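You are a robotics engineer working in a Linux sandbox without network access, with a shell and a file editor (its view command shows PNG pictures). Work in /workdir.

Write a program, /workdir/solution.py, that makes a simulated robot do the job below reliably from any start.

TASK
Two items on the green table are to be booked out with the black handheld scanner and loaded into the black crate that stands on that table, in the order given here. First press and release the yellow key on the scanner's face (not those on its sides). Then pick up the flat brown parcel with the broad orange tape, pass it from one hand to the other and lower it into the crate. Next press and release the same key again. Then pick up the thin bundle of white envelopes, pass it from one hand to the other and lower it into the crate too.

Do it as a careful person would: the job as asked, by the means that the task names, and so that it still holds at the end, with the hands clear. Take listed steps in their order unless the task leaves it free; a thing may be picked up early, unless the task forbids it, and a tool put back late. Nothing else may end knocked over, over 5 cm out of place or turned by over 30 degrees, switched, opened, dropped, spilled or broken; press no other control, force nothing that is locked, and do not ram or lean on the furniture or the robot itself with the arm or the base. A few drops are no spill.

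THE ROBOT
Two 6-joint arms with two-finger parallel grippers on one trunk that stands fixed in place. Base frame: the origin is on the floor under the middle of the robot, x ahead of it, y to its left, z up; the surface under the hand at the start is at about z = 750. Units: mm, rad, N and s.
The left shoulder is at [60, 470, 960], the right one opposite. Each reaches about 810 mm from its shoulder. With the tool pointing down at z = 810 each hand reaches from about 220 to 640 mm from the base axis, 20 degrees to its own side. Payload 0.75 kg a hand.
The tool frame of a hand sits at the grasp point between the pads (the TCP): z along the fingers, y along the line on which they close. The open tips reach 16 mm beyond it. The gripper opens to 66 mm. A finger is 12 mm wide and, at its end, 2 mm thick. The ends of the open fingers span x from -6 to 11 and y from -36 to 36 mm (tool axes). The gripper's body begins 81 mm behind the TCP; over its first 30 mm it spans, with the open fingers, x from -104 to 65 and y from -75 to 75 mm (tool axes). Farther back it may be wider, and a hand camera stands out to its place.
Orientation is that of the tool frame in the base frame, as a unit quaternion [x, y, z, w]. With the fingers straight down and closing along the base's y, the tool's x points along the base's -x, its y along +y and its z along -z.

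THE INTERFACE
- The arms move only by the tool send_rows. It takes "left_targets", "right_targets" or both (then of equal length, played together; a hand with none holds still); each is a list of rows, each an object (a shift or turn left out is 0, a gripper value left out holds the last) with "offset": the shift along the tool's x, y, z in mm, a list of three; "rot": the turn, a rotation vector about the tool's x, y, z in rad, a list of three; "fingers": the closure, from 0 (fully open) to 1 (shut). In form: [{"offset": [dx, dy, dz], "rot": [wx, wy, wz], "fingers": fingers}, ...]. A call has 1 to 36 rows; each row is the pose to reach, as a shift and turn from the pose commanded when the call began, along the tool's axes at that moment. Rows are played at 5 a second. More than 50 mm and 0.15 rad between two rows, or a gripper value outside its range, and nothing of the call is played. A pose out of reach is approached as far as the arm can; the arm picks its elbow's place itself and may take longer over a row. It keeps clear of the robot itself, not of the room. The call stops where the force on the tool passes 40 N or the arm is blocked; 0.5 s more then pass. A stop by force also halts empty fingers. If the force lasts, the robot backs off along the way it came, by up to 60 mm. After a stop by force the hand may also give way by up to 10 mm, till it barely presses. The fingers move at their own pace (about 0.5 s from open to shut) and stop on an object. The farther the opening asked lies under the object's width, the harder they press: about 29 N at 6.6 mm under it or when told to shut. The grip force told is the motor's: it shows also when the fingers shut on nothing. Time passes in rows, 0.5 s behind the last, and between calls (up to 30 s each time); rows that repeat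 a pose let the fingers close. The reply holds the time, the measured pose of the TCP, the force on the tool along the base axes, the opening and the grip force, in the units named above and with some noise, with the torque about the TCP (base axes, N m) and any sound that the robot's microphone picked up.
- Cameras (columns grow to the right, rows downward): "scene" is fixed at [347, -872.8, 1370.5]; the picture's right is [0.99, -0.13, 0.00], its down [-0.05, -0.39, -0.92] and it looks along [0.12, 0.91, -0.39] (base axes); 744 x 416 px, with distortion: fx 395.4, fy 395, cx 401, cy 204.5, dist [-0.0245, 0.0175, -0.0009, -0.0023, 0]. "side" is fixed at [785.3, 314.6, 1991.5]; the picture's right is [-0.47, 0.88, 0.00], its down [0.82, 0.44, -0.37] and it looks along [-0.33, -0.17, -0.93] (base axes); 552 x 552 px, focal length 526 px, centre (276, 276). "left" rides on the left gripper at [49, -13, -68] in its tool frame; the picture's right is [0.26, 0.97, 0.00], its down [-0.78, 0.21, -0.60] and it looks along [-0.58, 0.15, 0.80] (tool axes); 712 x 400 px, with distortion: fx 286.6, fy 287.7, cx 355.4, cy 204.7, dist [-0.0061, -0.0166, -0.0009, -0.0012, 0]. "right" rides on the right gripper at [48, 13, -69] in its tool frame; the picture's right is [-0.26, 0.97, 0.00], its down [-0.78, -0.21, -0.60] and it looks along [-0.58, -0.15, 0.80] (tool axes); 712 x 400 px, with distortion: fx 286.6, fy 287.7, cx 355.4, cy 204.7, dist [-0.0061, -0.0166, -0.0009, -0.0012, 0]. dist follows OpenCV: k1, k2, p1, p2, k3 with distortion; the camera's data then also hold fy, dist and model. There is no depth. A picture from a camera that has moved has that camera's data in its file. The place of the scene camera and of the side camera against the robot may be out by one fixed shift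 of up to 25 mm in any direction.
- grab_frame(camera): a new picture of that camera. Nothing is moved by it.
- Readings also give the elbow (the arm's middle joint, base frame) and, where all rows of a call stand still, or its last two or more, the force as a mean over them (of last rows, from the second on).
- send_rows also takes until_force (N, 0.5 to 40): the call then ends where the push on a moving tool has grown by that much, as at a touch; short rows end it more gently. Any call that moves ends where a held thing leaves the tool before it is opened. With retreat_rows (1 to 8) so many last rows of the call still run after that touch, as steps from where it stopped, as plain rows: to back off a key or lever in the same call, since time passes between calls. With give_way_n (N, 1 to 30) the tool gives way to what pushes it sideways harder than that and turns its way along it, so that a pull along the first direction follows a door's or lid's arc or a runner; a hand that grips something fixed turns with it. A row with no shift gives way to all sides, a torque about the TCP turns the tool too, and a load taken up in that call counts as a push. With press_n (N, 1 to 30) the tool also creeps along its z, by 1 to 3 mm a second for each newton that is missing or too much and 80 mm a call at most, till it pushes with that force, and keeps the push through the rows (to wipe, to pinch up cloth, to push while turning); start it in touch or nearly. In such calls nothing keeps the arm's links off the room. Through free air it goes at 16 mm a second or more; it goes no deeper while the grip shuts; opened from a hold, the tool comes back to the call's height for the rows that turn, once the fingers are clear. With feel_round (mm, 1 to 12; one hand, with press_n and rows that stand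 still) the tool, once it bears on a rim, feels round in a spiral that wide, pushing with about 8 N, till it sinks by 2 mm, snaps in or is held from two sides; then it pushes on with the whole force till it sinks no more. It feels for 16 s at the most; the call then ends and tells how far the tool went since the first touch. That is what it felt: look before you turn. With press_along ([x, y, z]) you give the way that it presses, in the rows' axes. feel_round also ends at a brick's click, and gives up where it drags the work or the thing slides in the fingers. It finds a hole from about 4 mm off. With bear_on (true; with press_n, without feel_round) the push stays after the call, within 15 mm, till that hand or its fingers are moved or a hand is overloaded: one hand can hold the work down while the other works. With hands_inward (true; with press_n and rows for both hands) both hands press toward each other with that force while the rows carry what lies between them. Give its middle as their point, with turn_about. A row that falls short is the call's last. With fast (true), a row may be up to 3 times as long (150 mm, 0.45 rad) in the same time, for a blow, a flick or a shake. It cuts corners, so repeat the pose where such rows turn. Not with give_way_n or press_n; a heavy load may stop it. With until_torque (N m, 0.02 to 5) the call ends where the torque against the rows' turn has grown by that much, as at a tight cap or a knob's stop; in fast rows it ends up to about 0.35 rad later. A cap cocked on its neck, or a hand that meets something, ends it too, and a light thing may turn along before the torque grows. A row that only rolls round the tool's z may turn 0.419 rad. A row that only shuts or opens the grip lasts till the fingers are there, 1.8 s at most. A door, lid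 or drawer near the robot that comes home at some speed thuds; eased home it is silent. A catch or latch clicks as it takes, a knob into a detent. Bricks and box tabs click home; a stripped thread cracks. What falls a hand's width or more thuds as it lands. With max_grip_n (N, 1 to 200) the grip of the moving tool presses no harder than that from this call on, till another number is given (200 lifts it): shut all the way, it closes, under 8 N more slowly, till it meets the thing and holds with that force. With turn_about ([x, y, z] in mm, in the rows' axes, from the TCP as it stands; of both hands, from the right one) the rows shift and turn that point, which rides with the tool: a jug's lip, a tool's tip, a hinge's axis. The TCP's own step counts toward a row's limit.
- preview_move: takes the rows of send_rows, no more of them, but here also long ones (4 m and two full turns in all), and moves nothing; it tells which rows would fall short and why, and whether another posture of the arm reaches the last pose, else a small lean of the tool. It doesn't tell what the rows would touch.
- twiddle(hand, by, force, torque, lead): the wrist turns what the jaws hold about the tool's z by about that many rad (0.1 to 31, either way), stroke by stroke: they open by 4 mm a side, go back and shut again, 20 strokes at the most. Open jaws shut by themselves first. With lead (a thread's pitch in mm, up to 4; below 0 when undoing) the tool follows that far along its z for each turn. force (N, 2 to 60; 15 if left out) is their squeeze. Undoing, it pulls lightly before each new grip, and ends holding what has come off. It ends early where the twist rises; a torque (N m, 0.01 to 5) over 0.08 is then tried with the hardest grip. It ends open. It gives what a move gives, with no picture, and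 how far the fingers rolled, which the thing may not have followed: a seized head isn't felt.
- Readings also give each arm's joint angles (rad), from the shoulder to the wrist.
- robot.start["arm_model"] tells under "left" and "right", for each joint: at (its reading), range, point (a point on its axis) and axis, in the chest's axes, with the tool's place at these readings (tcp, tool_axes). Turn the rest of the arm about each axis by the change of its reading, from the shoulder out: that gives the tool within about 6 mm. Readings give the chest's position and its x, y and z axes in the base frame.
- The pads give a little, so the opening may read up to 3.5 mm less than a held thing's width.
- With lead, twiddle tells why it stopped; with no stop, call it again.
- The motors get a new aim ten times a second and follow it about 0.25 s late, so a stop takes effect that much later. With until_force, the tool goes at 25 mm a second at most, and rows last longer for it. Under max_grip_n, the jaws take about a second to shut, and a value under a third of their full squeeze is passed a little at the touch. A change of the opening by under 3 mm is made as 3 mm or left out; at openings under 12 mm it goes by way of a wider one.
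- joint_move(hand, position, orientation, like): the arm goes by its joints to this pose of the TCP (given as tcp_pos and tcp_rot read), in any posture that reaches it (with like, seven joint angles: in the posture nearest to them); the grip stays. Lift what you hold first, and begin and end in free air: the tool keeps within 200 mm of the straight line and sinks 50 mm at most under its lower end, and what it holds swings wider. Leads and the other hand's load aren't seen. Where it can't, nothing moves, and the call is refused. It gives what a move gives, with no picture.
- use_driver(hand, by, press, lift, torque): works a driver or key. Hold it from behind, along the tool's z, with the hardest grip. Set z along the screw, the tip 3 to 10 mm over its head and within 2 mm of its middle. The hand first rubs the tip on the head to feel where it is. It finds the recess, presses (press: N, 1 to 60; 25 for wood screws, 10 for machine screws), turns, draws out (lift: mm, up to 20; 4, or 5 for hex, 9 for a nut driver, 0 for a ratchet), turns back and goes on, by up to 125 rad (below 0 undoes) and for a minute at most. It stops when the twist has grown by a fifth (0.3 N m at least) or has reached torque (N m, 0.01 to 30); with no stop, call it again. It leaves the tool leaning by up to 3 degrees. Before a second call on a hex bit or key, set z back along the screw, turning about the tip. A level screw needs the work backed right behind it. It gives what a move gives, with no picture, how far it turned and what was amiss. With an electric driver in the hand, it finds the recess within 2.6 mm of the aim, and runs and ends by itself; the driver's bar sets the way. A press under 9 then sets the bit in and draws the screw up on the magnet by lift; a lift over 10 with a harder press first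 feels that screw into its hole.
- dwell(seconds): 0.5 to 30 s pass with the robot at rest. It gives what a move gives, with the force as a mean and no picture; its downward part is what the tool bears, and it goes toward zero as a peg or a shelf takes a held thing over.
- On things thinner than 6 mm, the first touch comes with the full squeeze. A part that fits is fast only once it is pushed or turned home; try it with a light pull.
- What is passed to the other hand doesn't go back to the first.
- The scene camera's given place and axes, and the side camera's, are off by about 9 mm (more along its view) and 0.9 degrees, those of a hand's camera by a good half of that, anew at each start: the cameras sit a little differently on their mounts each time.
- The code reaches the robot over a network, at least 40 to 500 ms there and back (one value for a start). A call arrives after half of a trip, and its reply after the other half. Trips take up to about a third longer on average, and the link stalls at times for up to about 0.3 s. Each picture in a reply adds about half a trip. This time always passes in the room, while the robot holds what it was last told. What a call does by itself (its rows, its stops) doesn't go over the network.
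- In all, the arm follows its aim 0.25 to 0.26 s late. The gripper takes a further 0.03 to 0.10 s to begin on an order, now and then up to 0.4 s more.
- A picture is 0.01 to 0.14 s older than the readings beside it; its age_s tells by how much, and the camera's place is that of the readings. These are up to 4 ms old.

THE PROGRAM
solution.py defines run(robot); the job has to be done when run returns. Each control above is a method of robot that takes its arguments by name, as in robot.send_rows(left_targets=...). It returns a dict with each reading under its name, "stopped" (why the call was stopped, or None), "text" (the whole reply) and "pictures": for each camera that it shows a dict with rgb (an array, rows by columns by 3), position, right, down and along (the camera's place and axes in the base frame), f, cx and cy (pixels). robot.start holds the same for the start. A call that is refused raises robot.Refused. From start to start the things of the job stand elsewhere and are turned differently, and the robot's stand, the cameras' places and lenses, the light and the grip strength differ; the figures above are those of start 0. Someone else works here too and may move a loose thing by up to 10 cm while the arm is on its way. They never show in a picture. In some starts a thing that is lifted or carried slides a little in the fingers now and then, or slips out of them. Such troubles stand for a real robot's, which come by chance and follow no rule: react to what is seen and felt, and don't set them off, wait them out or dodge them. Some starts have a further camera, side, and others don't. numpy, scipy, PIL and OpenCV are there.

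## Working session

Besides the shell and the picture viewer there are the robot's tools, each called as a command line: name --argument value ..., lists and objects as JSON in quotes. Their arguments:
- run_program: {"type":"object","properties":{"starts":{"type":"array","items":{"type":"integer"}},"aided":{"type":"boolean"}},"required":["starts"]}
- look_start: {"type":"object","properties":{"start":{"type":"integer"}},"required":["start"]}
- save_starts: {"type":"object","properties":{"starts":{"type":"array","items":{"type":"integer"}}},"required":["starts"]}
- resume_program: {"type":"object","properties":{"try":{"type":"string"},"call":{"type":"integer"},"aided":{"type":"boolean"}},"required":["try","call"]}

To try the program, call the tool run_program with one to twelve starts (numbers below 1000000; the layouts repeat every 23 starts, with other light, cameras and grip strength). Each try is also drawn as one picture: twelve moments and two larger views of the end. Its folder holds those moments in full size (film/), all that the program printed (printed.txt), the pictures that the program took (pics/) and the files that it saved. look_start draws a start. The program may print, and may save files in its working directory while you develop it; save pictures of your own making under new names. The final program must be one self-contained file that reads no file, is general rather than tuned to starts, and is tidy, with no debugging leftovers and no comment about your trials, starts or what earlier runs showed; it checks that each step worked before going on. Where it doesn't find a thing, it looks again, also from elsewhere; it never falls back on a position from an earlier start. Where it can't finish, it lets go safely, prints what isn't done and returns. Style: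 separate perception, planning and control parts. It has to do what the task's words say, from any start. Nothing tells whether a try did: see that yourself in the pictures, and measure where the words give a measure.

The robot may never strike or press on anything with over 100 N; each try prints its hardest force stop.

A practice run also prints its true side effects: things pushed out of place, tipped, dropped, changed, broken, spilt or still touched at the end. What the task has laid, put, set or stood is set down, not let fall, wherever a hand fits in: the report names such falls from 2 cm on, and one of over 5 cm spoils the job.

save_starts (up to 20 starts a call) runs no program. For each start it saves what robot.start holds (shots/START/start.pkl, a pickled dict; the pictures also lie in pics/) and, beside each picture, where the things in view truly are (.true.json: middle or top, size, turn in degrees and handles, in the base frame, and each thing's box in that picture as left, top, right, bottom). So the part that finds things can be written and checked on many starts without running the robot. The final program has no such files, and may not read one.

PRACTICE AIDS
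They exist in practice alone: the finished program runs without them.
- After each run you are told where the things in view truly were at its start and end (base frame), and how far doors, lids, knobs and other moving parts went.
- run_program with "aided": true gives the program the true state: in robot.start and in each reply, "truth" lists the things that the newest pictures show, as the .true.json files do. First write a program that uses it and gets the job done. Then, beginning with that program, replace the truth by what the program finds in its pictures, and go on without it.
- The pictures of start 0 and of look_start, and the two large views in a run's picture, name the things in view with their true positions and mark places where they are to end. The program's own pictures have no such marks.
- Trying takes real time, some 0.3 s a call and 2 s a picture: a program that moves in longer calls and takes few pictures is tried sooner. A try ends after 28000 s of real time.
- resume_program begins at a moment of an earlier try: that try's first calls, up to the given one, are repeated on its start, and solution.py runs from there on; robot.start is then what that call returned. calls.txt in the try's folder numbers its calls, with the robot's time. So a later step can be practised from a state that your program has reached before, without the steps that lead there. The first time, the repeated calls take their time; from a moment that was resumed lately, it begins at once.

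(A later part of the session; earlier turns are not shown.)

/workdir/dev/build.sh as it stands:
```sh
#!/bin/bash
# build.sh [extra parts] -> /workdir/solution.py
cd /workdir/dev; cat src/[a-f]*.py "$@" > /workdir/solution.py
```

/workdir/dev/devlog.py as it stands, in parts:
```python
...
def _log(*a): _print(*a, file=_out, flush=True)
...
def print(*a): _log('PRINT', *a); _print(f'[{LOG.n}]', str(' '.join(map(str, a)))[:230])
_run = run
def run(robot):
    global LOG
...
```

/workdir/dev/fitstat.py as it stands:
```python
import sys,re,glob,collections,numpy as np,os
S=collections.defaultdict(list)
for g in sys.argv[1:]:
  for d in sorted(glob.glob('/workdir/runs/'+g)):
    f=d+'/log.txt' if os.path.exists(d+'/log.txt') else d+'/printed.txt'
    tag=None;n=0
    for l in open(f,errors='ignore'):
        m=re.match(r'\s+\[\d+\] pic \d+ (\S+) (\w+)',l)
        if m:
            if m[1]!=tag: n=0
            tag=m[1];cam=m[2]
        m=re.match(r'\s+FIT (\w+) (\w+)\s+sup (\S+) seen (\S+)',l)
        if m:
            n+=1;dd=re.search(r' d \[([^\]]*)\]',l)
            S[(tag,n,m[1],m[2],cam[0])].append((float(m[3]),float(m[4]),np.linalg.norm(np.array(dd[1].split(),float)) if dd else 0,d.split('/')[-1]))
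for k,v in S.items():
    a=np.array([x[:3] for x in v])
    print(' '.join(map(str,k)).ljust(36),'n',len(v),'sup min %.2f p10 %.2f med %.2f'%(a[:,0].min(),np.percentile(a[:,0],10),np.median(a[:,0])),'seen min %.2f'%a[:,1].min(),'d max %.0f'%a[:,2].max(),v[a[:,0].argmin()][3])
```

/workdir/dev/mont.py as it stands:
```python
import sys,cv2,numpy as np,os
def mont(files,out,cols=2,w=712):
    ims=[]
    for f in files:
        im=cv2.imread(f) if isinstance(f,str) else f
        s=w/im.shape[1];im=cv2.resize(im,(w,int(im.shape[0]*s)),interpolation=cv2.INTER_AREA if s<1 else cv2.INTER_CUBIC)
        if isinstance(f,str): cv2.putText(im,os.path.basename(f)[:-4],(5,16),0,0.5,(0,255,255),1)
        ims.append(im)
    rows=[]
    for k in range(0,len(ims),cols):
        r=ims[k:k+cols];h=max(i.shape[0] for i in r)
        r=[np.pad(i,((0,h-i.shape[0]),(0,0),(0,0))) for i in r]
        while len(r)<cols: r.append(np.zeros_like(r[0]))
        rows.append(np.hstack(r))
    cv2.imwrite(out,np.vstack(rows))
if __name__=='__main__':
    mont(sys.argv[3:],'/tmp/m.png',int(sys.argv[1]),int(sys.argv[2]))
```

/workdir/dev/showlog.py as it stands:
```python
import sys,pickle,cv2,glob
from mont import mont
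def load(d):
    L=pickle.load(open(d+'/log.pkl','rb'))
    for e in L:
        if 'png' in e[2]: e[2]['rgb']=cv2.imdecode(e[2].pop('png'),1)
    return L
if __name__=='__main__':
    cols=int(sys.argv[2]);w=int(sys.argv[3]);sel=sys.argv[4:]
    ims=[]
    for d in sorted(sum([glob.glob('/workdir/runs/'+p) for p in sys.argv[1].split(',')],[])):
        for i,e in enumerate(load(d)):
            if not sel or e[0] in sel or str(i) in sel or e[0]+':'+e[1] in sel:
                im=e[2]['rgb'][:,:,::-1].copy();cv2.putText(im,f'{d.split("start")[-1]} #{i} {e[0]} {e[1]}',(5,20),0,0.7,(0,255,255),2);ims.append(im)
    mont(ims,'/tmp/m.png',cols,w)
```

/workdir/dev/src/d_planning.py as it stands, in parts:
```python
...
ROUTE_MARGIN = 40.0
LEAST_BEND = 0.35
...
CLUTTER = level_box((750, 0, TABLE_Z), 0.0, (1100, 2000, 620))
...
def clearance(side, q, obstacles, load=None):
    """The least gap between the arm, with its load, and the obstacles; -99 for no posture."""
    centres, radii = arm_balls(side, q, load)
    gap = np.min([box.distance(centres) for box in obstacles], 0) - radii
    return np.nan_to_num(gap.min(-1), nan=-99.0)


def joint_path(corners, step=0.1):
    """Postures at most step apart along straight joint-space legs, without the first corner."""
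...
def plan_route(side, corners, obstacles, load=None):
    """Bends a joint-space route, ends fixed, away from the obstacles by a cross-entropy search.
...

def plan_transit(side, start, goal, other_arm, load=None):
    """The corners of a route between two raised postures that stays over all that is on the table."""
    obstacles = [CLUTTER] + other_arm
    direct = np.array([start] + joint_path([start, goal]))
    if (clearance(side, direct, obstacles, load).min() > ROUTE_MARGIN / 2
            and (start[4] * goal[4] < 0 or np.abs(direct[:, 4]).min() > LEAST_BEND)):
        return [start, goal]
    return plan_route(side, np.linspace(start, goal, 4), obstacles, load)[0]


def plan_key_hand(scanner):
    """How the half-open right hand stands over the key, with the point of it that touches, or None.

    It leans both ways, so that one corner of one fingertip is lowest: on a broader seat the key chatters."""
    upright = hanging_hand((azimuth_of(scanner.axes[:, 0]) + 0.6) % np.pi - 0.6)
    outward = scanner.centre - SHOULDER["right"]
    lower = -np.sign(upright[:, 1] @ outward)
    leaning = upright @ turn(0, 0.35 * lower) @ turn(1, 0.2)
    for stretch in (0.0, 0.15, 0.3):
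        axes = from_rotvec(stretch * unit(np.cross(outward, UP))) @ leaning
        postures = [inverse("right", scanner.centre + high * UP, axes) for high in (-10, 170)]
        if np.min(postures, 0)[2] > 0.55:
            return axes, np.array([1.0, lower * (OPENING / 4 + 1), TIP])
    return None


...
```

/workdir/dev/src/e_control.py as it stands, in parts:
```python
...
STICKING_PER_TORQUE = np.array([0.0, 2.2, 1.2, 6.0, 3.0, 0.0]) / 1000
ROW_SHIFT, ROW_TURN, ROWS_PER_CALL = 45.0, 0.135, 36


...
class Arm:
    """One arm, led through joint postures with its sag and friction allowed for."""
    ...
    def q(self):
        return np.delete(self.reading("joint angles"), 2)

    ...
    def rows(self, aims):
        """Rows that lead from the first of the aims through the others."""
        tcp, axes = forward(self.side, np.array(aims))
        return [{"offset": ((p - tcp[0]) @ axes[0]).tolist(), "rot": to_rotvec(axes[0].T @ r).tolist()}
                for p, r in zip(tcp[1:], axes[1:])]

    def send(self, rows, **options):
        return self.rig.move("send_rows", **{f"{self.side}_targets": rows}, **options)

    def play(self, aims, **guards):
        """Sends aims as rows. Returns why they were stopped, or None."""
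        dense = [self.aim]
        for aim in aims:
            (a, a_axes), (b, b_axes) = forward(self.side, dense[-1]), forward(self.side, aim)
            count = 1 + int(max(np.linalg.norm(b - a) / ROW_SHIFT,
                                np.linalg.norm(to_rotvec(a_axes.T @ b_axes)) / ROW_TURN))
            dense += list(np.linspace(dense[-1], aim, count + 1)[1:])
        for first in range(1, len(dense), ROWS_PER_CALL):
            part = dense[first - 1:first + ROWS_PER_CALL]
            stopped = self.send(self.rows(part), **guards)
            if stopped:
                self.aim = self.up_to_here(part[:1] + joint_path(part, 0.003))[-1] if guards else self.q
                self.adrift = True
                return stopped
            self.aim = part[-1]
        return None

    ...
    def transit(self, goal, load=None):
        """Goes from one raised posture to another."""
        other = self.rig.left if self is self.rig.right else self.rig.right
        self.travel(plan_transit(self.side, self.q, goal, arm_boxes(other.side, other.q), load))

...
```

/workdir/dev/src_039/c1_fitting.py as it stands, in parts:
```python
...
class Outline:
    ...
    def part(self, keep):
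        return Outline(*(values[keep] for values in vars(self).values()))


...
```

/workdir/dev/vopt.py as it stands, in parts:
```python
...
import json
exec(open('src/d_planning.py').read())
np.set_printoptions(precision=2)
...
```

```bash
cd /workdir/runs/042_start4017; ls | head; sed -n '250,263p' calls.txt | cut -c1-330; cat /workdir/dev/src/b_kinematics.py
```

```text
calls.txt
film
film.png
log.pkl
log.txt
pics
printed.txt
solution.py
250 342.6 s send_rows
251 343.8 s send_rows
252 351.7 s send_rows
253 359.9 s send_rows
254 361.9 s send_rows
255 362.0 s grab_frame
256 370.6 s send_rows
257 374.8 s send_rows
258 374.9 s grab_frame
259 380.7 s send_rows
260 380.8 s grab_frame
261 381.8 s send_rows
262 381.9 s grab_frame
263 382.9 s send_rows
# ======================================================================================
# The arms: kinematics and shape
# ======================================================================================

SHOULDER = {"left": np.array([60.0, 470.0, 960.0]), "right": np.array([60.0, -470.0, 960.0])}
MIRROR = {"left": -1.0, "right": 1.0}
UPPER_ARM = np.array([59.55, 0.0, 300.0])
FOREARM = 300.0
HAND = 199.7
JOINT_MIN = np.array([-3.054, -1.815, 0.035, -3.054, -1.832, -3.054])
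JOINT_MAX = np.array([3.054, 1.221, 3.106, 3.054, 2.199, 3.054])
OPENING = 66.0
TIP = 16.0

# Balls (x, y, z, radius in tool axes) that cover wrist, motor, rail, cameras and open fingers.
HAND_BALLS = np.array([
    [0, 0, -200, 33], [0, 0, -165, 33], [0, 0, -130, 33],
    [0, -42, -92, 30], [0, 0, -92, 30], [0, 42, -92, 30],
    [-80, 0, -122, 30], [-45, 0, -120, 22], [50, 0, -74, 20],
    [0, -48, -55, 20], [0, 48, -55, 20], [0, -41, -22, 13], [0, 41, -22, 13],
    [2, -35, 10, 7], [2, 35, 10, 7]], float)
FOREARM_RADIUS = 26.0


def links(side, q):
    """Elbow, wrist, TCP and the frames of the six links, for joint angles of shape (..., 6)."""
    q = np.asarray(q, float)
    m = MIRROR[side]
    frames = [turn(2, m * q[..., 0])]
    for k, (axis, sign) in enumerate(((1, 1), (1, 1), (2, m), (1, 1), (2, m)), start=1):
        frames.append(frames[-1] @ turn(axis, sign * q[..., k]))
    elbow = SHOULDER[side] + frames[1] @ UPPER_ARM
    wrist = elbow + FOREARM * frames[2][..., 2]
    return elbow, wrist, wrist + HAND * frames[5][..., 2], frames


def forward(side, q):
    _, _, tcp, frames = links(side, q)
    return tcp, frames[5]


def inverse(side, tcp, axes, bend=1.0):
    """Joint angles with the elbow up and the wrist bent to the given sign; NaN out of reach."""
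    m = MIRROR[side]
    w = tcp - HAND * axes[..., 2] - SHOULDER[side]
    upper = np.linalg.norm(UPPER_ARM)
    lean = np.arctan2(UPPER_ARM[0], UPPER_ARM[2])
    cos_fold = ((w * w).sum(-1) - upper ** 2 - FOREARM ** 2) / (2 * upper * FOREARM)
    fold = np.arccos(np.where(np.abs(cos_fold) < 1, cos_fold, np.nan))
    waist = np.arctan2(w[..., 1], w[..., 0])
    rise = np.arctan2(np.hypot(w[..., 0], w[..., 1]), w[..., 2])
    shoulder = rise - lean - np.arctan2(FOREARM * np.sin(fold), upper + FOREARM * np.cos(fold))
    rest = np.swapaxes(turn(2, waist) @ turn(1, shoulder + fold + lean), -1, -2) @ axes
    q = np.stack([m * waist, shoulder, fold + lean,
                  m * np.arctan2(bend * rest[..., 1, 2], bend * rest[..., 0, 2]),
                  bend * np.arccos(np.clip(rest[..., 2, 2], -1, 1)),
                  m * np.arctan2(bend * rest[..., 2, 1], -bend * rest[..., 2, 0])], -1)
    return np.where((joint_room(q) > 0)[..., None], q, np.nan)


def joint_room(q):
    """How far the joint nearest to an end of its range is from it."""
    return np.minimum(q - JOINT_MIN, JOINT_MAX - q).min(-1)


def nearest_posture(side, tcp, axes, like):
    """The joint angles for a pose that are nearest to like, or None."""
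    options = [q for q in (inverse(side, tcp, axes, bend) for bend in (1.0, -1.0))
               if not np.isnan(q[0])]
    return min(options, key=lambda q: np.abs(q - like).sum(), default=None)


def arm_balls(side, q, load=None):
    """Centres (..., n, 3) and radii (n) of balls that cover forearm, hand and load."""
    elbow, wrist, tcp, frames = links(side, q)
    tool = HAND_BALLS if load is None else np.vstack([HAND_BALLS, load])
    share = np.linspace(0.0, 0.92, 13)[:, None]
    forearm = elbow[..., None, :] * (1 - share) + wrist[..., None, :] * share
    hand = tcp[..., None, :] + tool[:, :3] @ np.swapaxes(frames[5], -1, -2)
    return (np.concatenate([forearm, hand], -2),
            np.concatenate([np.full(len(share), FOREARM_RADIUS), tool[:, 3]]))


def arm_boxes(side, q):
    """Boxes that cover forearm and hand."""
    elbow, wrist, tcp, frames = links(side, q)
    return [Box((elbow + wrist) / 2, frames[2], np.array([70, 70, FOREARM + 60])),
            Box(tcp + frames[5] @ [-20, 0, -92], frames[5], np.array([180.0, 150, 216]))]


def gravity_torque(side, q):
    """The torque (N m) that the arm's own weight puts on each joint."""
    elbow, wrist, tcp, frames = links(side, q)
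    m = MIRROR[side]
    along = frames[2][:, 2]
    masses = [(0.79, SHOULDER[side] + frames[1] @ [20, 0, 226], 1), (0.32, elbow + 106 * along, 2),
              (0.41, elbow + 251 * along, 3), (0.115, wrist + 47 * frames[5][:, 2], 4),
              (0.6, tcp + frames[5] @ [-15, 0, -95], 5)]
    joints = [(m * UP, SHOULDER[side]), (frames[0][:, 1], SHOULDER[side]), (frames[0][:, 1], elbow),
              (m * along, elbow), (frames[3][:, 1], wrist), (m * frames[5][:, 2], wrist)]
    return np.array([sum(axis @ np.cross(place - origin, -9.81e-3 * mass * UP)
                         for mass, place, link in masses if link >= joint)
                     for joint, (axis, origin) in enumerate(joints)])
```

```bash
cd /workdir/dev; python - <<'E'
p='src/d_planning.py'; s=open(p).read()
old=s[s.index("def plan_transit("):s.index("def plan_key_hand(")]
new='''def risen(side, q):
    """Posture q, lifted by the shoulder as far as it takes to be over all that is on the table."""
    lifts = q - np.arange(0, 1.3, 0.05)[:, None] * np.eye(6)[1]
    return lifts[np.argmax(clearance(side, lifts, [CLUTTER]) > 0)]


def plan_transit(side, start, goal, other_arm, load=None):
    """The corners of a route to a raised posture that stays over all that is on the table."""
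    obstacles = [CLUTTER] + other_arm
    rise, start = [start], risen(side, start)
    direct = np.array([start] + joint_path([start, goal]))
    if (clearance(side, direct, obstacles, load).min() > ROUTE_MARGIN / 2
            and (start[4] * goal[4] < 0 or np.abs(direct[:, 4]).min() > LEAST_BEND)):
        return rise + [start, goal]
    return rise + plan_route(side, np.linspace(start, goal, 4), obstacles, load)[0]


'''
s=s.replace(old,new); open(p,'w').write(s)
p='src/e_control.py'; s=open(p).read()
s=s.replace("""            stopped = self.send(self.rows(part), **guards)
            if stopped:
""","""            stopped = self.send(self.rows(part), **guards)
            if not stopped and np.abs(self.q - part[-1]).max() > STRAY:
                stopped = "it has strayed from its path"
            if stopped:
""").replace("""ROW_SHIFT, ROW_TURN, ROWS_PER_CALL = 45.0, 0.135, 36
""","""STRAY = 0.25
ROW_SHIFT, ROW_TURN, ROWS_PER_CALL = 45.0, 0.135, 36
""").replace('''"""Goes from one raised posture to another."""''','''"""Goes to a raised posture, over all that is on the table."""''')
open(p,'w').write(s)
p='devlog.py'; s=open(p).read()
s=s.replace("_run = run\n","""_play = Arm.play; _dev = [0.0]
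def _played(self, aims, **g):
    r = _play(self, aims, **g)
    d = np.abs(self.q - self.aim).max()
    if r: _log('      STOP', r)
    elif d > 0.05: _log(f'      DEV {d:.3f}')
    return r
Arm.play = _played
_risen = risen
def risen(side, q):
    r = _risen(side, q)
    if r[1] != q[1]: _log('      RISEN', side, round(q[1] - r[1], 2))
    return r
_run = run
""")
open(p,'w').write(s)
E
grep -n "def joint_path" -A8 src/d_planning.py; timeout 500 python mock2.py 0 5 11 2>&1 | grep -v "CLOSE right \(scanner\|table\)" | cut -c1-200
```

```text
55:def joint_path(corners, step=0.1):
56-    """Postures at most step apart along straight joint-space legs, without the first corner."""
57-    path = []
58-    for a, b in zip(corners, corners[1:]):
59-        count = max(1, int(np.ceil(np.abs(b - a).max() / step)))
60-        path += list(np.linspace(a, b, count + 1)[1:])
61-    return path
62-
63-
start 0
start 5
  CLOSE left crate 12 [602. 134. 889.] dip 10 -1.0 110.0 t 203 cpu 3
start 11
  CLOSE left crate 11 [651. 231. 885.] dip 10 -1.0 110.0 t 200 cpu 3
```

```bash
cd /workdir/dev; ./build.sh devlog.py; python -c "import ast;ast.parse(open('/workdir/solution.py').read())"; cp -r src src_043
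```

```text
(no output)
```

run_program --starts '[5014,5015,5016,5017,5018,5019,5020,5021,5022,5023,5024,5025]' --aided false

```text
start 5014: the program ran to its end; ended at 281 s after 122 calls; force stops 0; side effects: none; picture: runs/043_start5014/film.png
truly, at the start (base frame, mm): front scan key middle [460.0, -139.0, 770.0], slid to -0.0 (shut 0.0, open 1.0); orange-taped parcel middle [380.0, -350.0, 890.0], turned -90.0 degrees; upper black crate middle [646.0, 295.0, 901.0], turned -31.0 degrees; bundle of envelopes middle [666.0, -120.0, 848.0], turned 0.0 degrees; small upright parcel middle [380.0, -350.0, 812.0], turned -90.0 degrees; big parcel middle [658.0, -388.0, 988.0], turned -66.0 degrees
truly, at the end (base frame, mm): front scan key middle [460.0, -139.0, 770.0], slid to -0.0 (shut 0.0, open 1.0); orange-taped parcel middle [657.0, 277.0, 772.0], turned -14.0 degrees; upper black crate middle [646.0, 295.0, 901.0], turned -31.0 degrees; bundle of envelopes middle [717.0, 227.0, 794.0], turned 164.0 degrees; big parcel middle [658.0, -388.0, 988.0], turned -66.0 degrees
truly, parts that move: front scan key slides from 0 (shut) to 1 (open) mm: -0 at the start, -0 to 1.2 on the way, -0 at the end; left scan key slides from 0 (shut) to 1 (open) mm: -0 at the start, -0 to -0 on the way, -0 at the end; right scan key slides from 0 (shut) to 1 (open) mm: -0 at the start, -0 to -0 on the way, -0 at the end; scanner power key slides from 0 (shut) to 1 (open) mm: -0 at the start, -0 to -0 on the way, -0 at the end

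start 5015: the program ran to its end; ended at 302 s after 126 calls; force stops 0; side effects: none; picture: runs/043_start5015/film.png
truly, at the start (base frame, mm): front scan key middle [410.0, -89.0, 770.0], slid to -0.0 (shut 0.0, open 1.0); orange-taped parcel middle [330.0, -300.0, 890.0], turned -90.0 degrees; upper black crate middle [573.0, 378.0, 901.0], turned -95.0 degrees; bundle of envelopes middle [616.0, -70.0, 848.0], turned 0.0 degrees; big parcel middle [608.0, -338.0, 988.0], turned -66.0 degrees; small upright parcel middle [330.0, -300.0, 812.0], turned -90.0 degrees
truly, at the end (base frame, mm): front scan key middle [410.0, -89.0, 770.0], slid to -0.0 (shut 0.0, open 1.0); orange-taped parcel middle [577.0, 335.0, 772.0], turned -86.0 degrees; upper black crate middle [573.0, 378.0, 901.0], turned -95.0 degrees; bundle of envelopes middle [578.0, 268.0, 794.0], turned 94.0 degrees; big parcel middle [608.0, -338.0, 988.0], turned -66.0 degrees
truly, parts that move: front scan key slides from 0 (shut) to 1 (open) mm: -0 at the start, -0 to 1.2 on the way, -0 at the end; left scan key slides from 0 (shut) to 1 (open) mm: -0 at the start, -0 to -0 on the way, -0 at the end; right scan key slides from 0 (shut) to 1 (open) mm: -0 at the start, -0 to -0 on the way, -0 at the end; scanner power key slides from 0 (shut) to 1 (open) mm: -0 at the start, -0 to -0 on the way, -0 at the end

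start 5016: the program ran to its end; ended at 252 s after 127 calls; force stops 0; side effects: none; picture: runs/043_start5016/film.png
truly, at the start (base frame, mm): front scan key middle [460.0, -189.0, 770.0], slid to -0.0 (shut 0.0, open 1.0); orange-taped parcel middle [380.0, -400.0, 890.0], turned -90.0 degrees; upper black crate middle [520.0, 222.0, 901.0], turned 18.0 degrees; bundle of envelopes middle [666.0, -170.0, 848.0], turned 0.0 degrees; small upright parcel middle [380.0, -400.0, 812.0], turned -90.0 degrees; big parcel middle [658.0, -438.0, 988.0], turned -66.0 degrees
truly, at the end (base frame, mm): front scan key middle [460.0, -189.0, 770.0], slid to -0.0 (shut 0.0, open 1.0); orange-taped parcel middle [578.0, 255.0, 772.0], turned 30.0 degrees; upper black crate middle [520.0, 222.0, 901.0], turned 18.0 degrees; bundle of envelopes middle [619.0, 272.0, 794.0], turned -155.0 degrees; big parcel middle [658.0, -438.0, 988.0], turned -66.0 degrees
truly, parts that move: front scan key slides from 0 (shut) to 1 (open) mm: -0 at the start, -0 to 1.2 on the way, -0 at the end; left scan key slides from 0 (shut) to 1 (open) mm: -0 at the start, -0 to -0 on the way, -0 at the end; right scan key slides from 0 (shut) to 1 (open) mm: -0 at the start, -0 to -0 on the way, -0 at the end; scanner power key slides from 0 (shut) to 1 (open) mm: -0 at the start, -0 to -0 on the way, -0 at the end

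start 5017: the program ran to its end; ended at 261 s after 128 calls; force stops 0; side effects: none; picture: runs/043_start5017/film.png
truly, at the start (base frame, mm): front scan key middle [460.0, -189.0, 770.0], slid to -0.0 (shut 0.0, open 1.0); orange-taped parcel middle [380.0, -400.0, 890.0], turned -90.0 degrees; upper black crate middle [657.0, 271.0, 901.0], turned 149.0 degrees; bundle of envelopes middle [666.0, -170.0, 848.0], turned 0.0 degrees; small upright parcel middle [380.0, -400.0, 812.0], turned -90.0 degrees; big parcel middle [658.0, -438.0, 988.0], turned -66.0 degrees
truly, at the end (base frame, mm): front scan key middle [460.0, -189.0, 770.0], slid to -0.0 (shut 0.0, open 1.0); orange-taped parcel middle [636.0, 226.0, 772.0], turned -22.0 degrees; upper black crate middle [657.0, 271.0, 901.0], turned 149.0 degrees; bundle of envelopes middle [684.0, 198.0, 794.0], turned 158.0 degrees; big parcel middle [658.0, -438.0, 988.0], turned -66.0 degrees
truly, parts that move: front scan key slides from 0 (shut) to 1 (open) mm: -0 at the start, -0 to 1.2 on the way, -0 at the end; left scan key slides from 0 (shut) to 1 (open) mm: -0 at the start, -0 to -0 on the way, -0 at the end; right scan key slides from 0 (shut) to 1 (open) mm: -0 at the start, -0 to -0 on the way, -0 at the end; scanner power key slides from 0 (shut) to 1 (open) mm: -0 at the start, -0 to -0 on the way, -0 at the end

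start 5018: the program ran to its end; ended at 286 s after 128 calls; force stops 0; side effects: none; picture: runs/043_start5018/film.png
truly, at the start (base frame, mm): front scan key middle [410.0, -189.0, 770.0], slid to -0.0 (shut 0.0, open 1.0); orange-taped parcel middle [330.0, -400.0, 890.0], turned -90.0 degrees; upper black crate middle [592.0, 268.0, 901.0], turned -16.0 degrees; bundle of envelopes middle [616.0, -170.0, 848.0], turned 0.0 degrees; big parcel middle [608.0, -438.0, 988.0], turned -66.0 degrees; small upright parcel middle [330.0, -400.0, 812.0], turned -90.0 degrees; square parcel middle [596.0, -424.0, 839.0], turned -60.0 degrees
truly, at the end (base frame, mm): front scan key middle [410.0, -189.0, 770.0], slid to -0.0 (shut 0.0, open 1.0); orange-taped parcel middle [642.0, 245.0, 772.0], turned -19.0 degrees; upper black crate middle [592.0, 268.0, 901.0], turned -16.0 degrees; bundle of envelopes middle [698.0, 229.0, 794.0], turned 161.0 degrees; big parcel middle [608.0, -438.0, 988.0], turned -66.0 degrees
truly, parts that move: front scan key slides from 0 (shut) to 1 (open) mm: -0 at the start, -0 to 1.2 on the way, -0 at the end; left scan key slides from 0 (shut) to 1 (open) mm: -0 at the start, -0 to -0 on the way, -0 at the end; right scan key slides from 0 (shut) to 1 (open) mm: -0 at the start, -0 to -0 on the way, -0 at the end; scanner power key slides from 0 (shut) to 1 (open) mm: -0 at the start, -0 to -0 on the way, -0 at the end

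start 5019: the program ran to its end; ended at 296 s after 131 calls; force stops 0; side effects: none; picture: runs/043_start5019/film.png
truly, at the start (base frame, mm): front scan key middle [410.0, -189.0, 770.0], slid to -0.0 (shut 0.0, open 1.0); orange-taped parcel middle [330.0, -400.0, 890.0], turned -90.0 degrees; upper black crate middle [631.0, 147.0, 901.0], turned 0.0 degrees; bundle of envelopes middle [616.0, -170.0, 848.0], turned 0.0 degrees; big parcel middle [608.0, -438.0, 988.0], turned -66.0 degrees; small upright parcel middle [330.0, -400.0, 812.0], turned -90.0 degrees; square parcel middle [596.0, -424.0, 839.0], turned -60.0 degrees
truly, at the end (base frame, mm): front scan key middle [410.0, -189.0, 770.0], slid to -0.0 (shut 0.0, open 1.0); orange-taped parcel middle [620.0, 169.0, 772.0], turned -38.0 degrees; upper black crate middle [631.0, 147.0, 901.0], turned 0.0 degrees; bundle of envelopes middle [648.0, 109.0, 794.0], turned 145.0 degrees; big parcel middle [608.0, -438.0, 988.0], turned -66.0 degrees
truly, parts that move: front scan key slides from 0 (shut) to 1 (open) mm: -0 at the start, -0 to 1.2 on the way, -0 at the end; left scan key slides from 0 (shut) to 1 (open) mm: -0 at the start, -0 to -0 on the way, -0 at the end; right scan key slides from 0 (shut) to 1 (open) mm: -0 at the start, -0 to -0 on the way, -0 at the end; scanner power key slides from 0 (shut) to 1 (open) mm: -0 at the start, -0 to -0 on the way, -0 at the end

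start 5020: the program ran to its end; ended at 287 s after 128 calls; force stops 0; side effects: none; picture: runs/043_start5020/film.png
truly, at the start (base frame, mm): front scan key middle [460.0, -139.0, 770.0], slid to -0.0 (shut 0.0, open 1.0); orange-taped parcel middle [380.0, -350.0, 890.0], turned -90.0 degrees; upper black crate middle [489.0, 271.0, 901.0], turned 13.0 degrees; bundle of envelopes middle [666.0, -120.0, 848.0], turned 0.0 degrees; small upright parcel middle [380.0, -350.0, 812.0], turned -90.0 degrees; big parcel middle [658.0, -388.0, 988.0], turned -66.0 degrees
truly, at the end (base frame, mm): front scan key middle [460.0, -139.0, 770.0], slid to -0.0 (shut 0.0, open 1.0); orange-taped parcel middle [542.0, 276.0, 772.0], turned 15.0 degrees; upper black crate middle [489.0, 271.0, 901.0], turned 13.0 degrees; bundle of envelopes middle [605.0, 286.0, 794.0], turned -167.0 degrees; big parcel middle [658.0, -388.0, 988.0], turned -66.0 degrees
truly, parts that move: front scan key slides from 0 (shut) to 1 (open) mm: -0 at the start, -0 to 1.2 on the way, -0 at the end; left scan key slides from 0 (shut) to 1 (open) mm: -0 at the start, -0 to -0 on the way, -0 at the end; right scan key slides from 0 (shut) to 1 (open) mm: -0 at the start, -0 to -0 on the way, -0 at the end; scanner power key slides from 0 (shut) to 1 (open) mm: -0 at the start, -0 to -0 on the way, -0 at the end

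start 5021: the program ran to its end; ended at 291 s after 128 calls; force stops 0; side effects: none; picture: runs/043_start5021/film.png
truly, at the start (base frame, mm): front scan key middle [410.0, -189.0, 770.0], slid to -0.0 (shut 0.0, open 1.0); orange-taped parcel middle [330.0, -400.0, 890.0], turned -90.0 degrees; upper black crate middle [504.0, 282.0, 901.0], turned 7.0 degrees; bundle of envelopes middle [616.0, -170.0, 848.0], turned 0.0 degrees; big parcel middle [608.0, -438.0, 988.0], turned -66.0 degrees; small upright parcel middle [330.0, -400.0, 812.0], turned -90.0 degrees; square parcel middle [596.0, -424.0, 839.0], turned -60.0 degrees
truly, at the end (base frame, mm): front scan key middle [410.0, -189.0, 770.0], slid to -0.0 (shut 0.0, open 1.0); orange-taped parcel middle [560.0, 286.0, 772.0], turned 26.0 degrees; upper black crate middle [504.0, 282.0, 901.0], turned 7.0 degrees; bundle of envelopes middle [604.0, 327.0, 794.0], turned -157.0 degrees; big parcel middle [608.0, -438.0, 988.0], turned -66.0 degrees
truly, parts that move: front scan key slides from 0 (shut) to 1 (open) mm: -0 at the start, -0 to 1.2 on the way, -0 at the end; left scan key slides from 0 (shut) to 1 (open) mm: -0 at the start, -0 to -0 on the way, -0 at the end; right scan key slides from 0 (shut) to 1 (open) mm: -0 at the start, -0 to -0 on the way, -0 at the end; scanner power key slides from 0 (shut) to 1 (open) mm: -0 at the start, -0 to -0 on the way, -0 at the end

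start 5022: the program ran to its end; ended at 286 s after 129 calls; force stops 0; side effects: none; picture: runs/043_start5022/film.png
truly, at the start (base frame, mm): front scan key middle [410.0, -139.0, 770.0], slid to -0.0 (shut 0.0, open 1.0); orange-taped parcel middle [330.0, -350.0, 890.0], turned -90.0 degrees; upper black crate middle [578.0, 312.0, 901.0], turned -90.0 degrees; bundle of envelopes middle [616.0, -120.0, 848.0], turned 0.0 degrees; big parcel middle [608.0, -388.0, 988.0], turned -66.0 degrees; small upright parcel middle [330.0, -350.0, 812.0], turned -90.0 degrees; square parcel middle [596.0, -374.0, 839.0], turned -60.0 degrees
truly, at the end (base frame, mm): front scan key middle [410.0, -139.0, 770.0], slid to -0.0 (shut 0.0, open 1.0); orange-taped parcel middle [573.0, 317.0, 772.0], turned -92.0 degrees; upper black crate middle [578.0, 312.0, 901.0], turned -90.0 degrees; bundle of envelopes middle [597.0, 249.0, 794.0], turned 105.0 degrees; big parcel middle [608.0, -388.0, 988.0], turned -66.0 degrees
truly, parts that move: front scan key slides from 0 (shut) to 1 (open) mm: -0 at the start, -0 to 1.2 on the way, -0 at the end; left scan key slides from 0 (shut) to 1 (open) mm: -0 at the start, -0 to -0 on the way, -0 at the end; right scan key slides from 0 (shut) to 1 (open) mm: -0 at the start, -0 to -0 on the way, -0 at the end; scanner power key slides from 0 (shut) to 1 (open) mm: -0 at the start, -0 to -0 on the way, -0 at the end

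start 5023: the program ran to its end; ended at 247 s after 127 calls; force stops 0; side effects: none; picture: runs/043_start5023/film.png
truly, at the start (base frame, mm): front scan key middle [460.0, -139.0, 770.0], slid to -0.0 (shut 0.0, open 1.0); orange-taped parcel middle [380.0, -350.0, 890.0], turned -90.0 degrees; upper black crate middle [559.0, 306.0, 901.0], turned 1.0 degrees; bundle of envelopes middle [666.0, -120.0, 848.0], turned 0.0 degrees; small upright parcel middle [380.0, -350.0, 812.0], turned -90.0 degrees; big parcel middle [658.0, -388.0, 988.0], turned -66.0 degrees
truly, at the end (base frame, mm): front scan key middle [460.0, -139.0, 770.0], slid to -0.0 (shut 0.0, open 1.0); orange-taped parcel middle [618.0, 301.0, 772.0], turned 1.0 degrees; upper black crate middle [559.0, 306.0, 901.0], turned 1.0 degrees; bundle of envelopes middle [675.0, 304.0, 794.0], turned -179.0 degrees; big parcel middle [658.0, -388.0, 988.0], turned -66.0 degrees
truly, parts that move: front scan key slides from 0 (shut) to 1 (open) mm: -0 at the start, -0 to 1.2 on the way, -0 at the end; left scan key slides from 0 (shut) to 1 (open) mm: -0 at the start, -0 to -0 on the way, -0 at the end; right scan key slides from 0 (shut) to 1 (open) mm: -0 at the start, -0 to -0 on the way, -0 at the end; scanner power key slides from 0 (shut) to 1 (open) mm: -0 at the start, -0 to -0 on the way, -0 at the end

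start 5024: the program ran to its end; ended at 288 s after 126 calls; force stops 0; side effects: none; picture: runs/043_start5024/film.png
truly, at the start (base frame, mm): front scan key middle [460.0, -189.0, 770.0], slid to -0.0 (shut 0.0, open 1.0); orange-taped parcel middle [380.0, -400.0, 890.0], turned -90.0 degrees; upper black crate middle [589.0, 272.0, 901.0], turned 171.0 degrees; bundle of envelopes middle [666.0, -170.0, 848.0], turned 0.0 degrees; small upright parcel middle [380.0, -400.0, 812.0], turned -90.0 degrees; big parcel middle [658.0, -438.0, 988.0], turned -66.0 degrees
truly, at the end (base frame, mm): front scan key middle [460.0, -189.0, 770.0], slid to -0.0 (shut 0.0, open 1.0); orange-taped parcel middle [623.0, 275.0, 772.0], turned 11.0 degrees; upper black crate middle [589.0, 272.0, 901.0], turned 171.0 degrees; bundle of envelopes middle [694.0, 278.0, 794.0], turned -169.0 degrees; big parcel middle [658.0, -438.0, 988.0], turned -66.0 degrees
truly, parts that move: front scan key slides from 0 (shut) to 1 (open) mm: -0 at the start, -0 to 1.2 on the way, -0 at the end; left scan key slides from 0 (shut) to 1 (open) mm: -0 at the start, -0 to -0 on the way, -0 at the end; right scan key slides from 0 (shut) to 1 (open) mm: -0 at the start, -0 to -0 on the way, -0 at the end; scanner power key slides from 0 (shut) to 1 (open) mm: -0 at the start, -0 to -0 on the way, -0 at the end

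start 5025: the program ran to its end; ended at 271 s after 131 calls; force stops 0; side effects: none; picture: runs/043_start5025/film.png
truly, at the start (base frame, mm): front scan key middle [460.0, -189.0, 770.0], slid to -0.0 (shut 0.0, open 1.0); orange-taped parcel middle [380.0, -400.0, 890.0], turned -90.0 degrees; upper black crate middle [655.0, 256.0, 901.0], turned -28.0 degrees; bundle of envelopes middle [666.0, -170.0, 848.0], turned 0.0 degrees; small upright parcel middle [380.0, -400.0, 812.0], turned -90.0 degrees; big parcel middle [658.0, -438.0, 988.0], turned -66.0 degrees
truly, at the end (base frame, mm): front scan key middle [460.0, -189.0, 770.0], slid to -0.0 (shut 0.0, open 1.0); orange-taped parcel middle [654.0, 246.0, 772.0], turned -13.0 degrees; upper black crate middle [655.0, 256.0, 901.0], turned -28.0 degrees; bundle of envelopes middle [708.0, 225.0, 794.0], turned 165.0 degrees; big parcel middle [658.0, -438.0, 988.0], turned -66.0 degrees
truly, parts that move: front scan key slides from 0 (shut) to 1 (open) mm: -0 at the start, -0 to 1.2 on the way, -0 at the end; left scan key slides from 0 (shut) to 1 (open) mm: -0 at the start, -0 to -0 on the way, -0 at the end; right scan key slides from 0 (shut) to 1 (open) mm: -0 at the start, -0 to -0 on the way, -0 at the end; scanner power key slides from 0 (shut) to 1 (open) mm: -0 at the start, -0 to -0 on the way, -0 at the end
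```

```bash
cd /workdir/dev; python audit.py '../runs/043_*' 2>&1 | cut -c1-220 | tail -16; python fitstat.py '../runs/043_*' 2>&1 | cut -c1-200| tail -24; cd ../runs; grep -h "DEV" 043_*/log.txt | sort | uniq -c | sort -k3 | tail -4; grep -h "RISEN\|STOP" 043_*/log.txt | cut -c1-80 | sort | uniq -c | sort -rn | head
```

```text
043_start5014 | clk 1,1 | touch0
043_start5015 | clk 2,1 | touch4
043_start5016 | clk 1,1 | touch4
043_start5017 | clk 1,1 | touch6
043_start5018 | clk 1,1 | touch4
043_start5019 | clk 1,1 | touch6
043_start5020 | clk 1,1 | touch4
043_start5021 | clk 1,1 | touch4
043_start5022 | clk 1,1 | touch6
043_start5023 | clk 1,2 | touch2
043_start5024 | clk 1,1 | touch2
043_start5025 | clk 1,1 | touch8
find_crate 1 search_crate upper l    n 12 sup min 0.73 p10 0.74 med 0.79 seen min 0.73 d max 0 043_start5021
find_crate 2 search_crate upper r    n 12 sup min 0.32 p10 0.63 med 0.84 seen min 0.74 d max 0 043_start5020
sightings.s 1 search front r         n 24 sup min 0.99 p10 1.00 med 1.00 seen min 0.84 d max 0 043_start5014
press_key 1 fit_near front r         n 24 sup min 1.00 p10 1.00 med 1.00 seen min 0.70 d max 17 043_start5014
press_key 2 fit_near front r         n 24 sup min 0.99 p10 1.00 med 1.00 seen min 0.76 d max 7 043_start5018
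press_key 3 fit_near front r         n 24 sup min 1.00 p10 1.00 med 1.00 seen min 0.90 d max 4 043_start5014
sightings.p 1 search orange r        n 12 sup min 0.80 p10 0.83 med 0.85 seen min 0.73 d max 0 043_start5020
pick_up.p 1 fit_near orange r        n 12 sup min 0.64 p10 0.69 med 0.75 seen min 0.79 d max 42 043_start5017
pick_up.p 2 fit_near orange r        n 12 sup min 0.71 p10 0.73 med 0.76 seen min 0.88 d max 3 043_start5017
close_on.p 1 fit_near orange r       n 12 sup min 0.57 p10 0.60 med 0.67 seen min 0.57 d max 10 043_start5017
hand_over.p 1 fit_near orange l      n 12 sup min 0.67 p10 0.71 med 0.78 seen min 0.85 d max 37 043_start5015
hand_over.p 2 fit_near orange l      n 12 sup min 0.58 p10 0.62 med 0.67 seen min 0.78 d max 13 043_start5020
close_on.p 1 fit_near orange l       n 12 sup min 0.61 p10 0.64 med 0.70 seen min 0.56 d max 13 043_start5018
recheck_crate.p 1 fit_near upper r   n 12 sup min 0.32 p10 0.64 med 0.82 seen min 0.72 d max 6 043_start5020
seen_in_crate.p 1 search orange l    n 12 sup min 0.71 p10 0.83 med 0.91 seen min 0.77 d max 0 043_start5019
sightings.e 1 search bundle r        n 12 sup min 0.88 p10 0.88 med 0.90 seen min 0.72 d max 0 043_start5016
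pick_up.e 1 fit_near bundle r        n 12 sup min 0.92 p10 0.93 med 0.95 seen min 0.43 d max 46 043_start5014
pick_up.e 2 fit_near bundle r        n 12 sup min 0.94 p10 0.94 med 0.96 seen min 0.90 d max 6 043_start5016
close_on.e 1 fit_near bundle r       n 12 sup min 0.94 p10 0.94 med 0.95 seen min 0.56 d max 9 043_start5015
hand_over.e 1 fit_near bundle l      n 12 sup min 0.69 p10 0.70 med 0.80 seen min 0.81 d max 42 043_start5025
hand_over.e 2 fit_near bundle l      n 12 sup min 0.68 p10 0.72 med 0.78 seen min 0.70 d max 11 043_start5016
close_on.e 1 fit_near bundle l       n 12 sup min 0.39 p10 0.49 med 0.78 seen min 0.33 d max 7 043_start5020
recheck_crate.e 1 fit_near upper r   n 12 sup min 0.32 p10 0.61 med 0.83 seen min 0.73 d max 6 043_start5020
seen_in_crate.e 1 search bundle l    n 12 sup min 0.89 p10 0.91 med 0.97 seen min 0.74 d max 0 043_start5024
      1       DEV 0.050
      3       DEV 0.051
      2       DEV 0.053
      1       DEV 0.055
      4       STOP stopped in row 12 (left hand): the force on the tool changed by as mu
      4       STOP stopped in row 11 (left hand): the force on the tool changed by as mu
      3       STOP stopped in row 3 (left hand): the force on the tool changed by as muc
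      3       STOP stopped in row 10 (left hand): the force on the tool changed by as mu
      2       STOP stopped in row 8 (left hand): the force on the tool changed by as muc
      2       STOP stopped in row 7 (left hand): the force on the tool changed by as muc
      2       STOP stopped in row 5 (left hand): the force on the tool changed by as muc
      2       STOP stopped in row 2 (left hand): the force on the tool changed by as muc
      1       STOP stopped in row 6 (left hand): the force on the tool changed by as muc
      1       STOP stopped in row 4 (left hand): the force on the tool changed by as muc
```

View /workdir/runs/043_start5020/film.png

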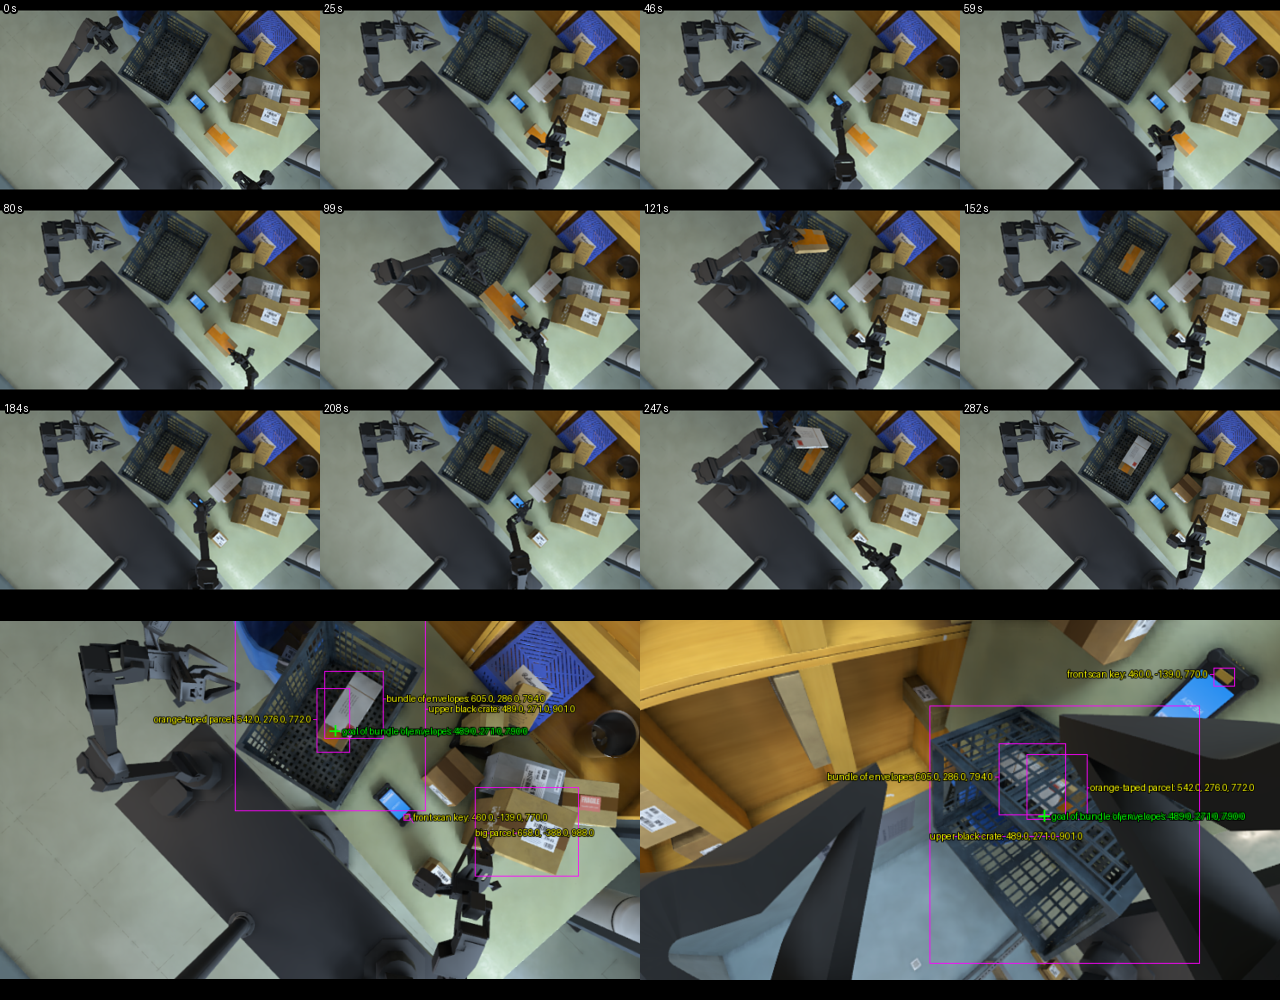

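```bash
cd /workdir/dev; cat src/c3_crate.py; cat tc2.py; grep -n "upper\|CRATE" ../runs/043_start5020/log.txt | cut -c1-200; grep -B3 "click" ../runs/043_start5015/log.txt | head -8 | cut -c1-150;  grep -B3 "click" ../runs/043_start5023/log.txt | tail -5 | cut -c1-150; grep -h "search_crate" ../runs/03[4-6]_*/log.txt ../runs/043_*/log.txt | awk '{print $5}' | sort -n | head -12 | tr '\n' ' '
```

```text
CRATE_SIZE = np.array([482.0, 338.0, 302.0])
CRATE_AREA = level_box((590, 260, TABLE_Z + CRATE_SIZE[2] / 2), 0.0, CRATE_SIZE)
CRATE_OUTLINE = silhouette(CRATE_SIZE, GREY, 14, sign=-1)


def black_and_vivid(view):
    """A grey view in which the crate is one flat, dark shape and all that is bright or coloured
    stands out from it."""
    light = np.nan_to_num(view.light)
    vivid = 2.5 * light.max(-1) - 1.5 * light.min(-1)
    vivid = cv2.morphologyEx(vivid, cv2.MORPH_OPEN, cv2.getStructuringElement(cv2.MORPH_ELLIPSE, (11, 11)))
    room = vivid[np.isfinite(view.light[..., 0])]
    black = 1.5 * np.percentile(room, 6)
    vivid = np.clip(vivid, black, 2.5 * black)[..., None]
    return replace(view, light=np.where(np.isnan(view.light), np.nan, vivid))


def search_crate(view, near, reach, tilt):
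    """The best fit of the crate within reach of the pose near, and in its plane but for tilt."""
    sparse = CRATE_OUTLINE.part(slice(None, None, 3))
    steps = np.arange(-reach, reach + 1, 15.0)
    centres = near.centre + np.array(list(product(steps, steps, [0]))) @ near.axes.T
    guesses = []
    for axes in near.axes @ turn(2, np.radians(np.arange(-90, 90, 5))):
        score = match(view, sparse, centres, np.tile(axes, (len(centres), 1, 1)), 9)
        guesses.append((score.max(), Box(centres[score.argmax()], axes, CRATE_SIZE)))
    fits = [fit_near(view, CRATE_OUTLINE, guess, [20, 20, 300 * tilt, tilt, tilt, 0.06], tries=1)
            for _, guess in sorted(guesses, key=lambda guess: -guess[0])[:4]]
    return max(fits, key=Fit.merit)


def stood_on_table(fit, pivot):
    return level_box([*fit.levelled(pivot)[:2], TABLE_Z + CRATE_SIZE[2] / 2], azimuth_of(fit.axes[:, 0]), CRATE_SIZE)


"""tc2.py RUN:idx ...  -> /tmp/m.png with fits drawn through the calibrated camera"""
import sys,glob,numpy as np,cv2
from showlog import load
from mont import mont
import types;mod=types.ModuleType('sol');sys.modules['sol']=mod;G=mod.__dict__
exec(''.join(open(f).read() for f in sorted(glob.glob('/workdir/dev/src/[a-f]*.py'))),G)
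def views(run,upto=999):
    L=load('/workdir/runs/'+run);cams={s:G['HandCamera'](s) for s in('left','right')};out=[]
    for e in L[:upto+1]:
        s=e[1]
        if s in cams:
            q=np.delete(e[3][s+'_joint angles'],2);out.append((e,cams[s].view(e[2],*G['forward'](s,q),e[3][s+'_width'])))
        else: out.append((e,G['View'].of(e[2])))
    return out
OUT={'upper':G['CRATE_OUTLINE'],'orang':G['PARCEL'].outline,'bundl':G['BUNDLE'].outline,'front':G['SCANNER'].outline}
def draw(im,v,out,c,ax,col=(0,255,0)):
    px=G['trace'](v,out,c[None],ax[None])[0][0]
    for p in px[np.isfinite(px[:,0])]: cv2.circle(im,(int(p[0]),int(p[1])),1,col,-1)
if __name__=='__main__':
    ims=[]
    for a in sys.argv[1:]:
        run,idx=a.split(':');V=views(run)
        for i,(e,v) in enumerate(V):
            if str(i) in idx.split(',') or e[0]+'/'+e[1][0] in idx.split(','):
                im=e[2]['rgb'][:,:,::-1].copy()
                for key,c,ax,sup,seen,_ in e[6]: draw(im,v,OUT[key[:5]],c,ax)
                cv2.putText(im,f'{run[9:]} #{i} {e[0]} {e[1]}',(5,20),0,0.7,(0,255,255),2);ims.append(im)
    mont(ims,'/tmp/m.png',2,640)
4:      FIT search_crate upper  sup 0.74 seen 0.85 [488.5 265.2 881.9] yaw 17 up [0.8 1.3]
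5:      CRATE [496.2 277.7 901. ] 17.3
10:      FIT search_crate upper  sup 0.32 seen 0.75 [480.8 238.1 886.1] yaw -54 up [-1.7  2. ]
71:      FIT fit_near upper  sup 0.32 seen 0.72 [480.1 237.7 885. ] yaw -54 up [-1.8  2.1] d [-0.7 -0.4 -1.1]
153:      FIT fit_near upper  sup 0.32 seen 0.74 [480.2 237.6 884.9] yaw -54 up [-1.8  2.1] d [-0.7 -0.5 -1.2]
[18] 52.8 press_key send_ r p=[423.5, -96.1, 800.9] F=[2.2, 3.1, 5.9] w=33.0 
[19] 54.0 press_key send_ r p=[422.0, -95.6, 795.4] F=[0.4, -1.7, 4.6] w=33.0 
[20] 55.2 press_key send_ r p=[421.4, -96.2, 794.3] F=[3.0, 4.5, 5.3] w=33.0 
[21] 56.4 press_key send_ r p=[421.5, -95.6, 791.8] F=[3.3, 5.0, 5.9] w=33.0 {'heard': 'click, click'}
--
[77] 187.9 press_key send_ r p=[423.0, -94.5, 797.5] F=[3.7, 5.2, 4.4] w=32.7 
[78] 189.1 press_key send_ r p=[422.9, -94.7, 795.1] F=[3.1, 4.7, 6.1] w=32.7 
[79] 190.2 press_key send_ r p=[423.1, -94.5, 792.4] F=[2.5, 3.5, 6.2] w=32.7 
--
[79] 159.5 press_key send_ r p=[470.0, -138.4, 795.3] F=[-5.1, -3.4, 4.5] w=32.8 
[80] 160.2 press_key send_ r p=[470.3, -138.0, 792.9] F=[-4.7, -3.4, 4.8] w=32.8 
[81] 161.0 press_key send_ r p=[470.6, -137.9, 791.2] F=[-3.4, -2.7, 5.7] w=32.8 
[82] 161.8 press_key send_ r p=[471.2, -137.7, 790.0] F=[-0.4, 1.3, 6.1] w=32.8 {'heard': 'click, click'}
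0.32 0.40 0.62 0.66 0.66 0.68 0.69 0.72 0.73 0.73 0.73 0.74 
```

```bash
cd /workdir/dev; grep  "search_crate upper  sup 0.4" ../runs/03[4-6]_*/log.txt | cut -c1-200; python tc2.py 043_start5020:find_crate/l,find_crate/r
```

```text
../runs/035_start2996/log.txt:      FIT search_crate upper  sup 0.40 seen 0.71 [482.5 264.4 902.9] yaw -73 up [-1.8  1.5]
```

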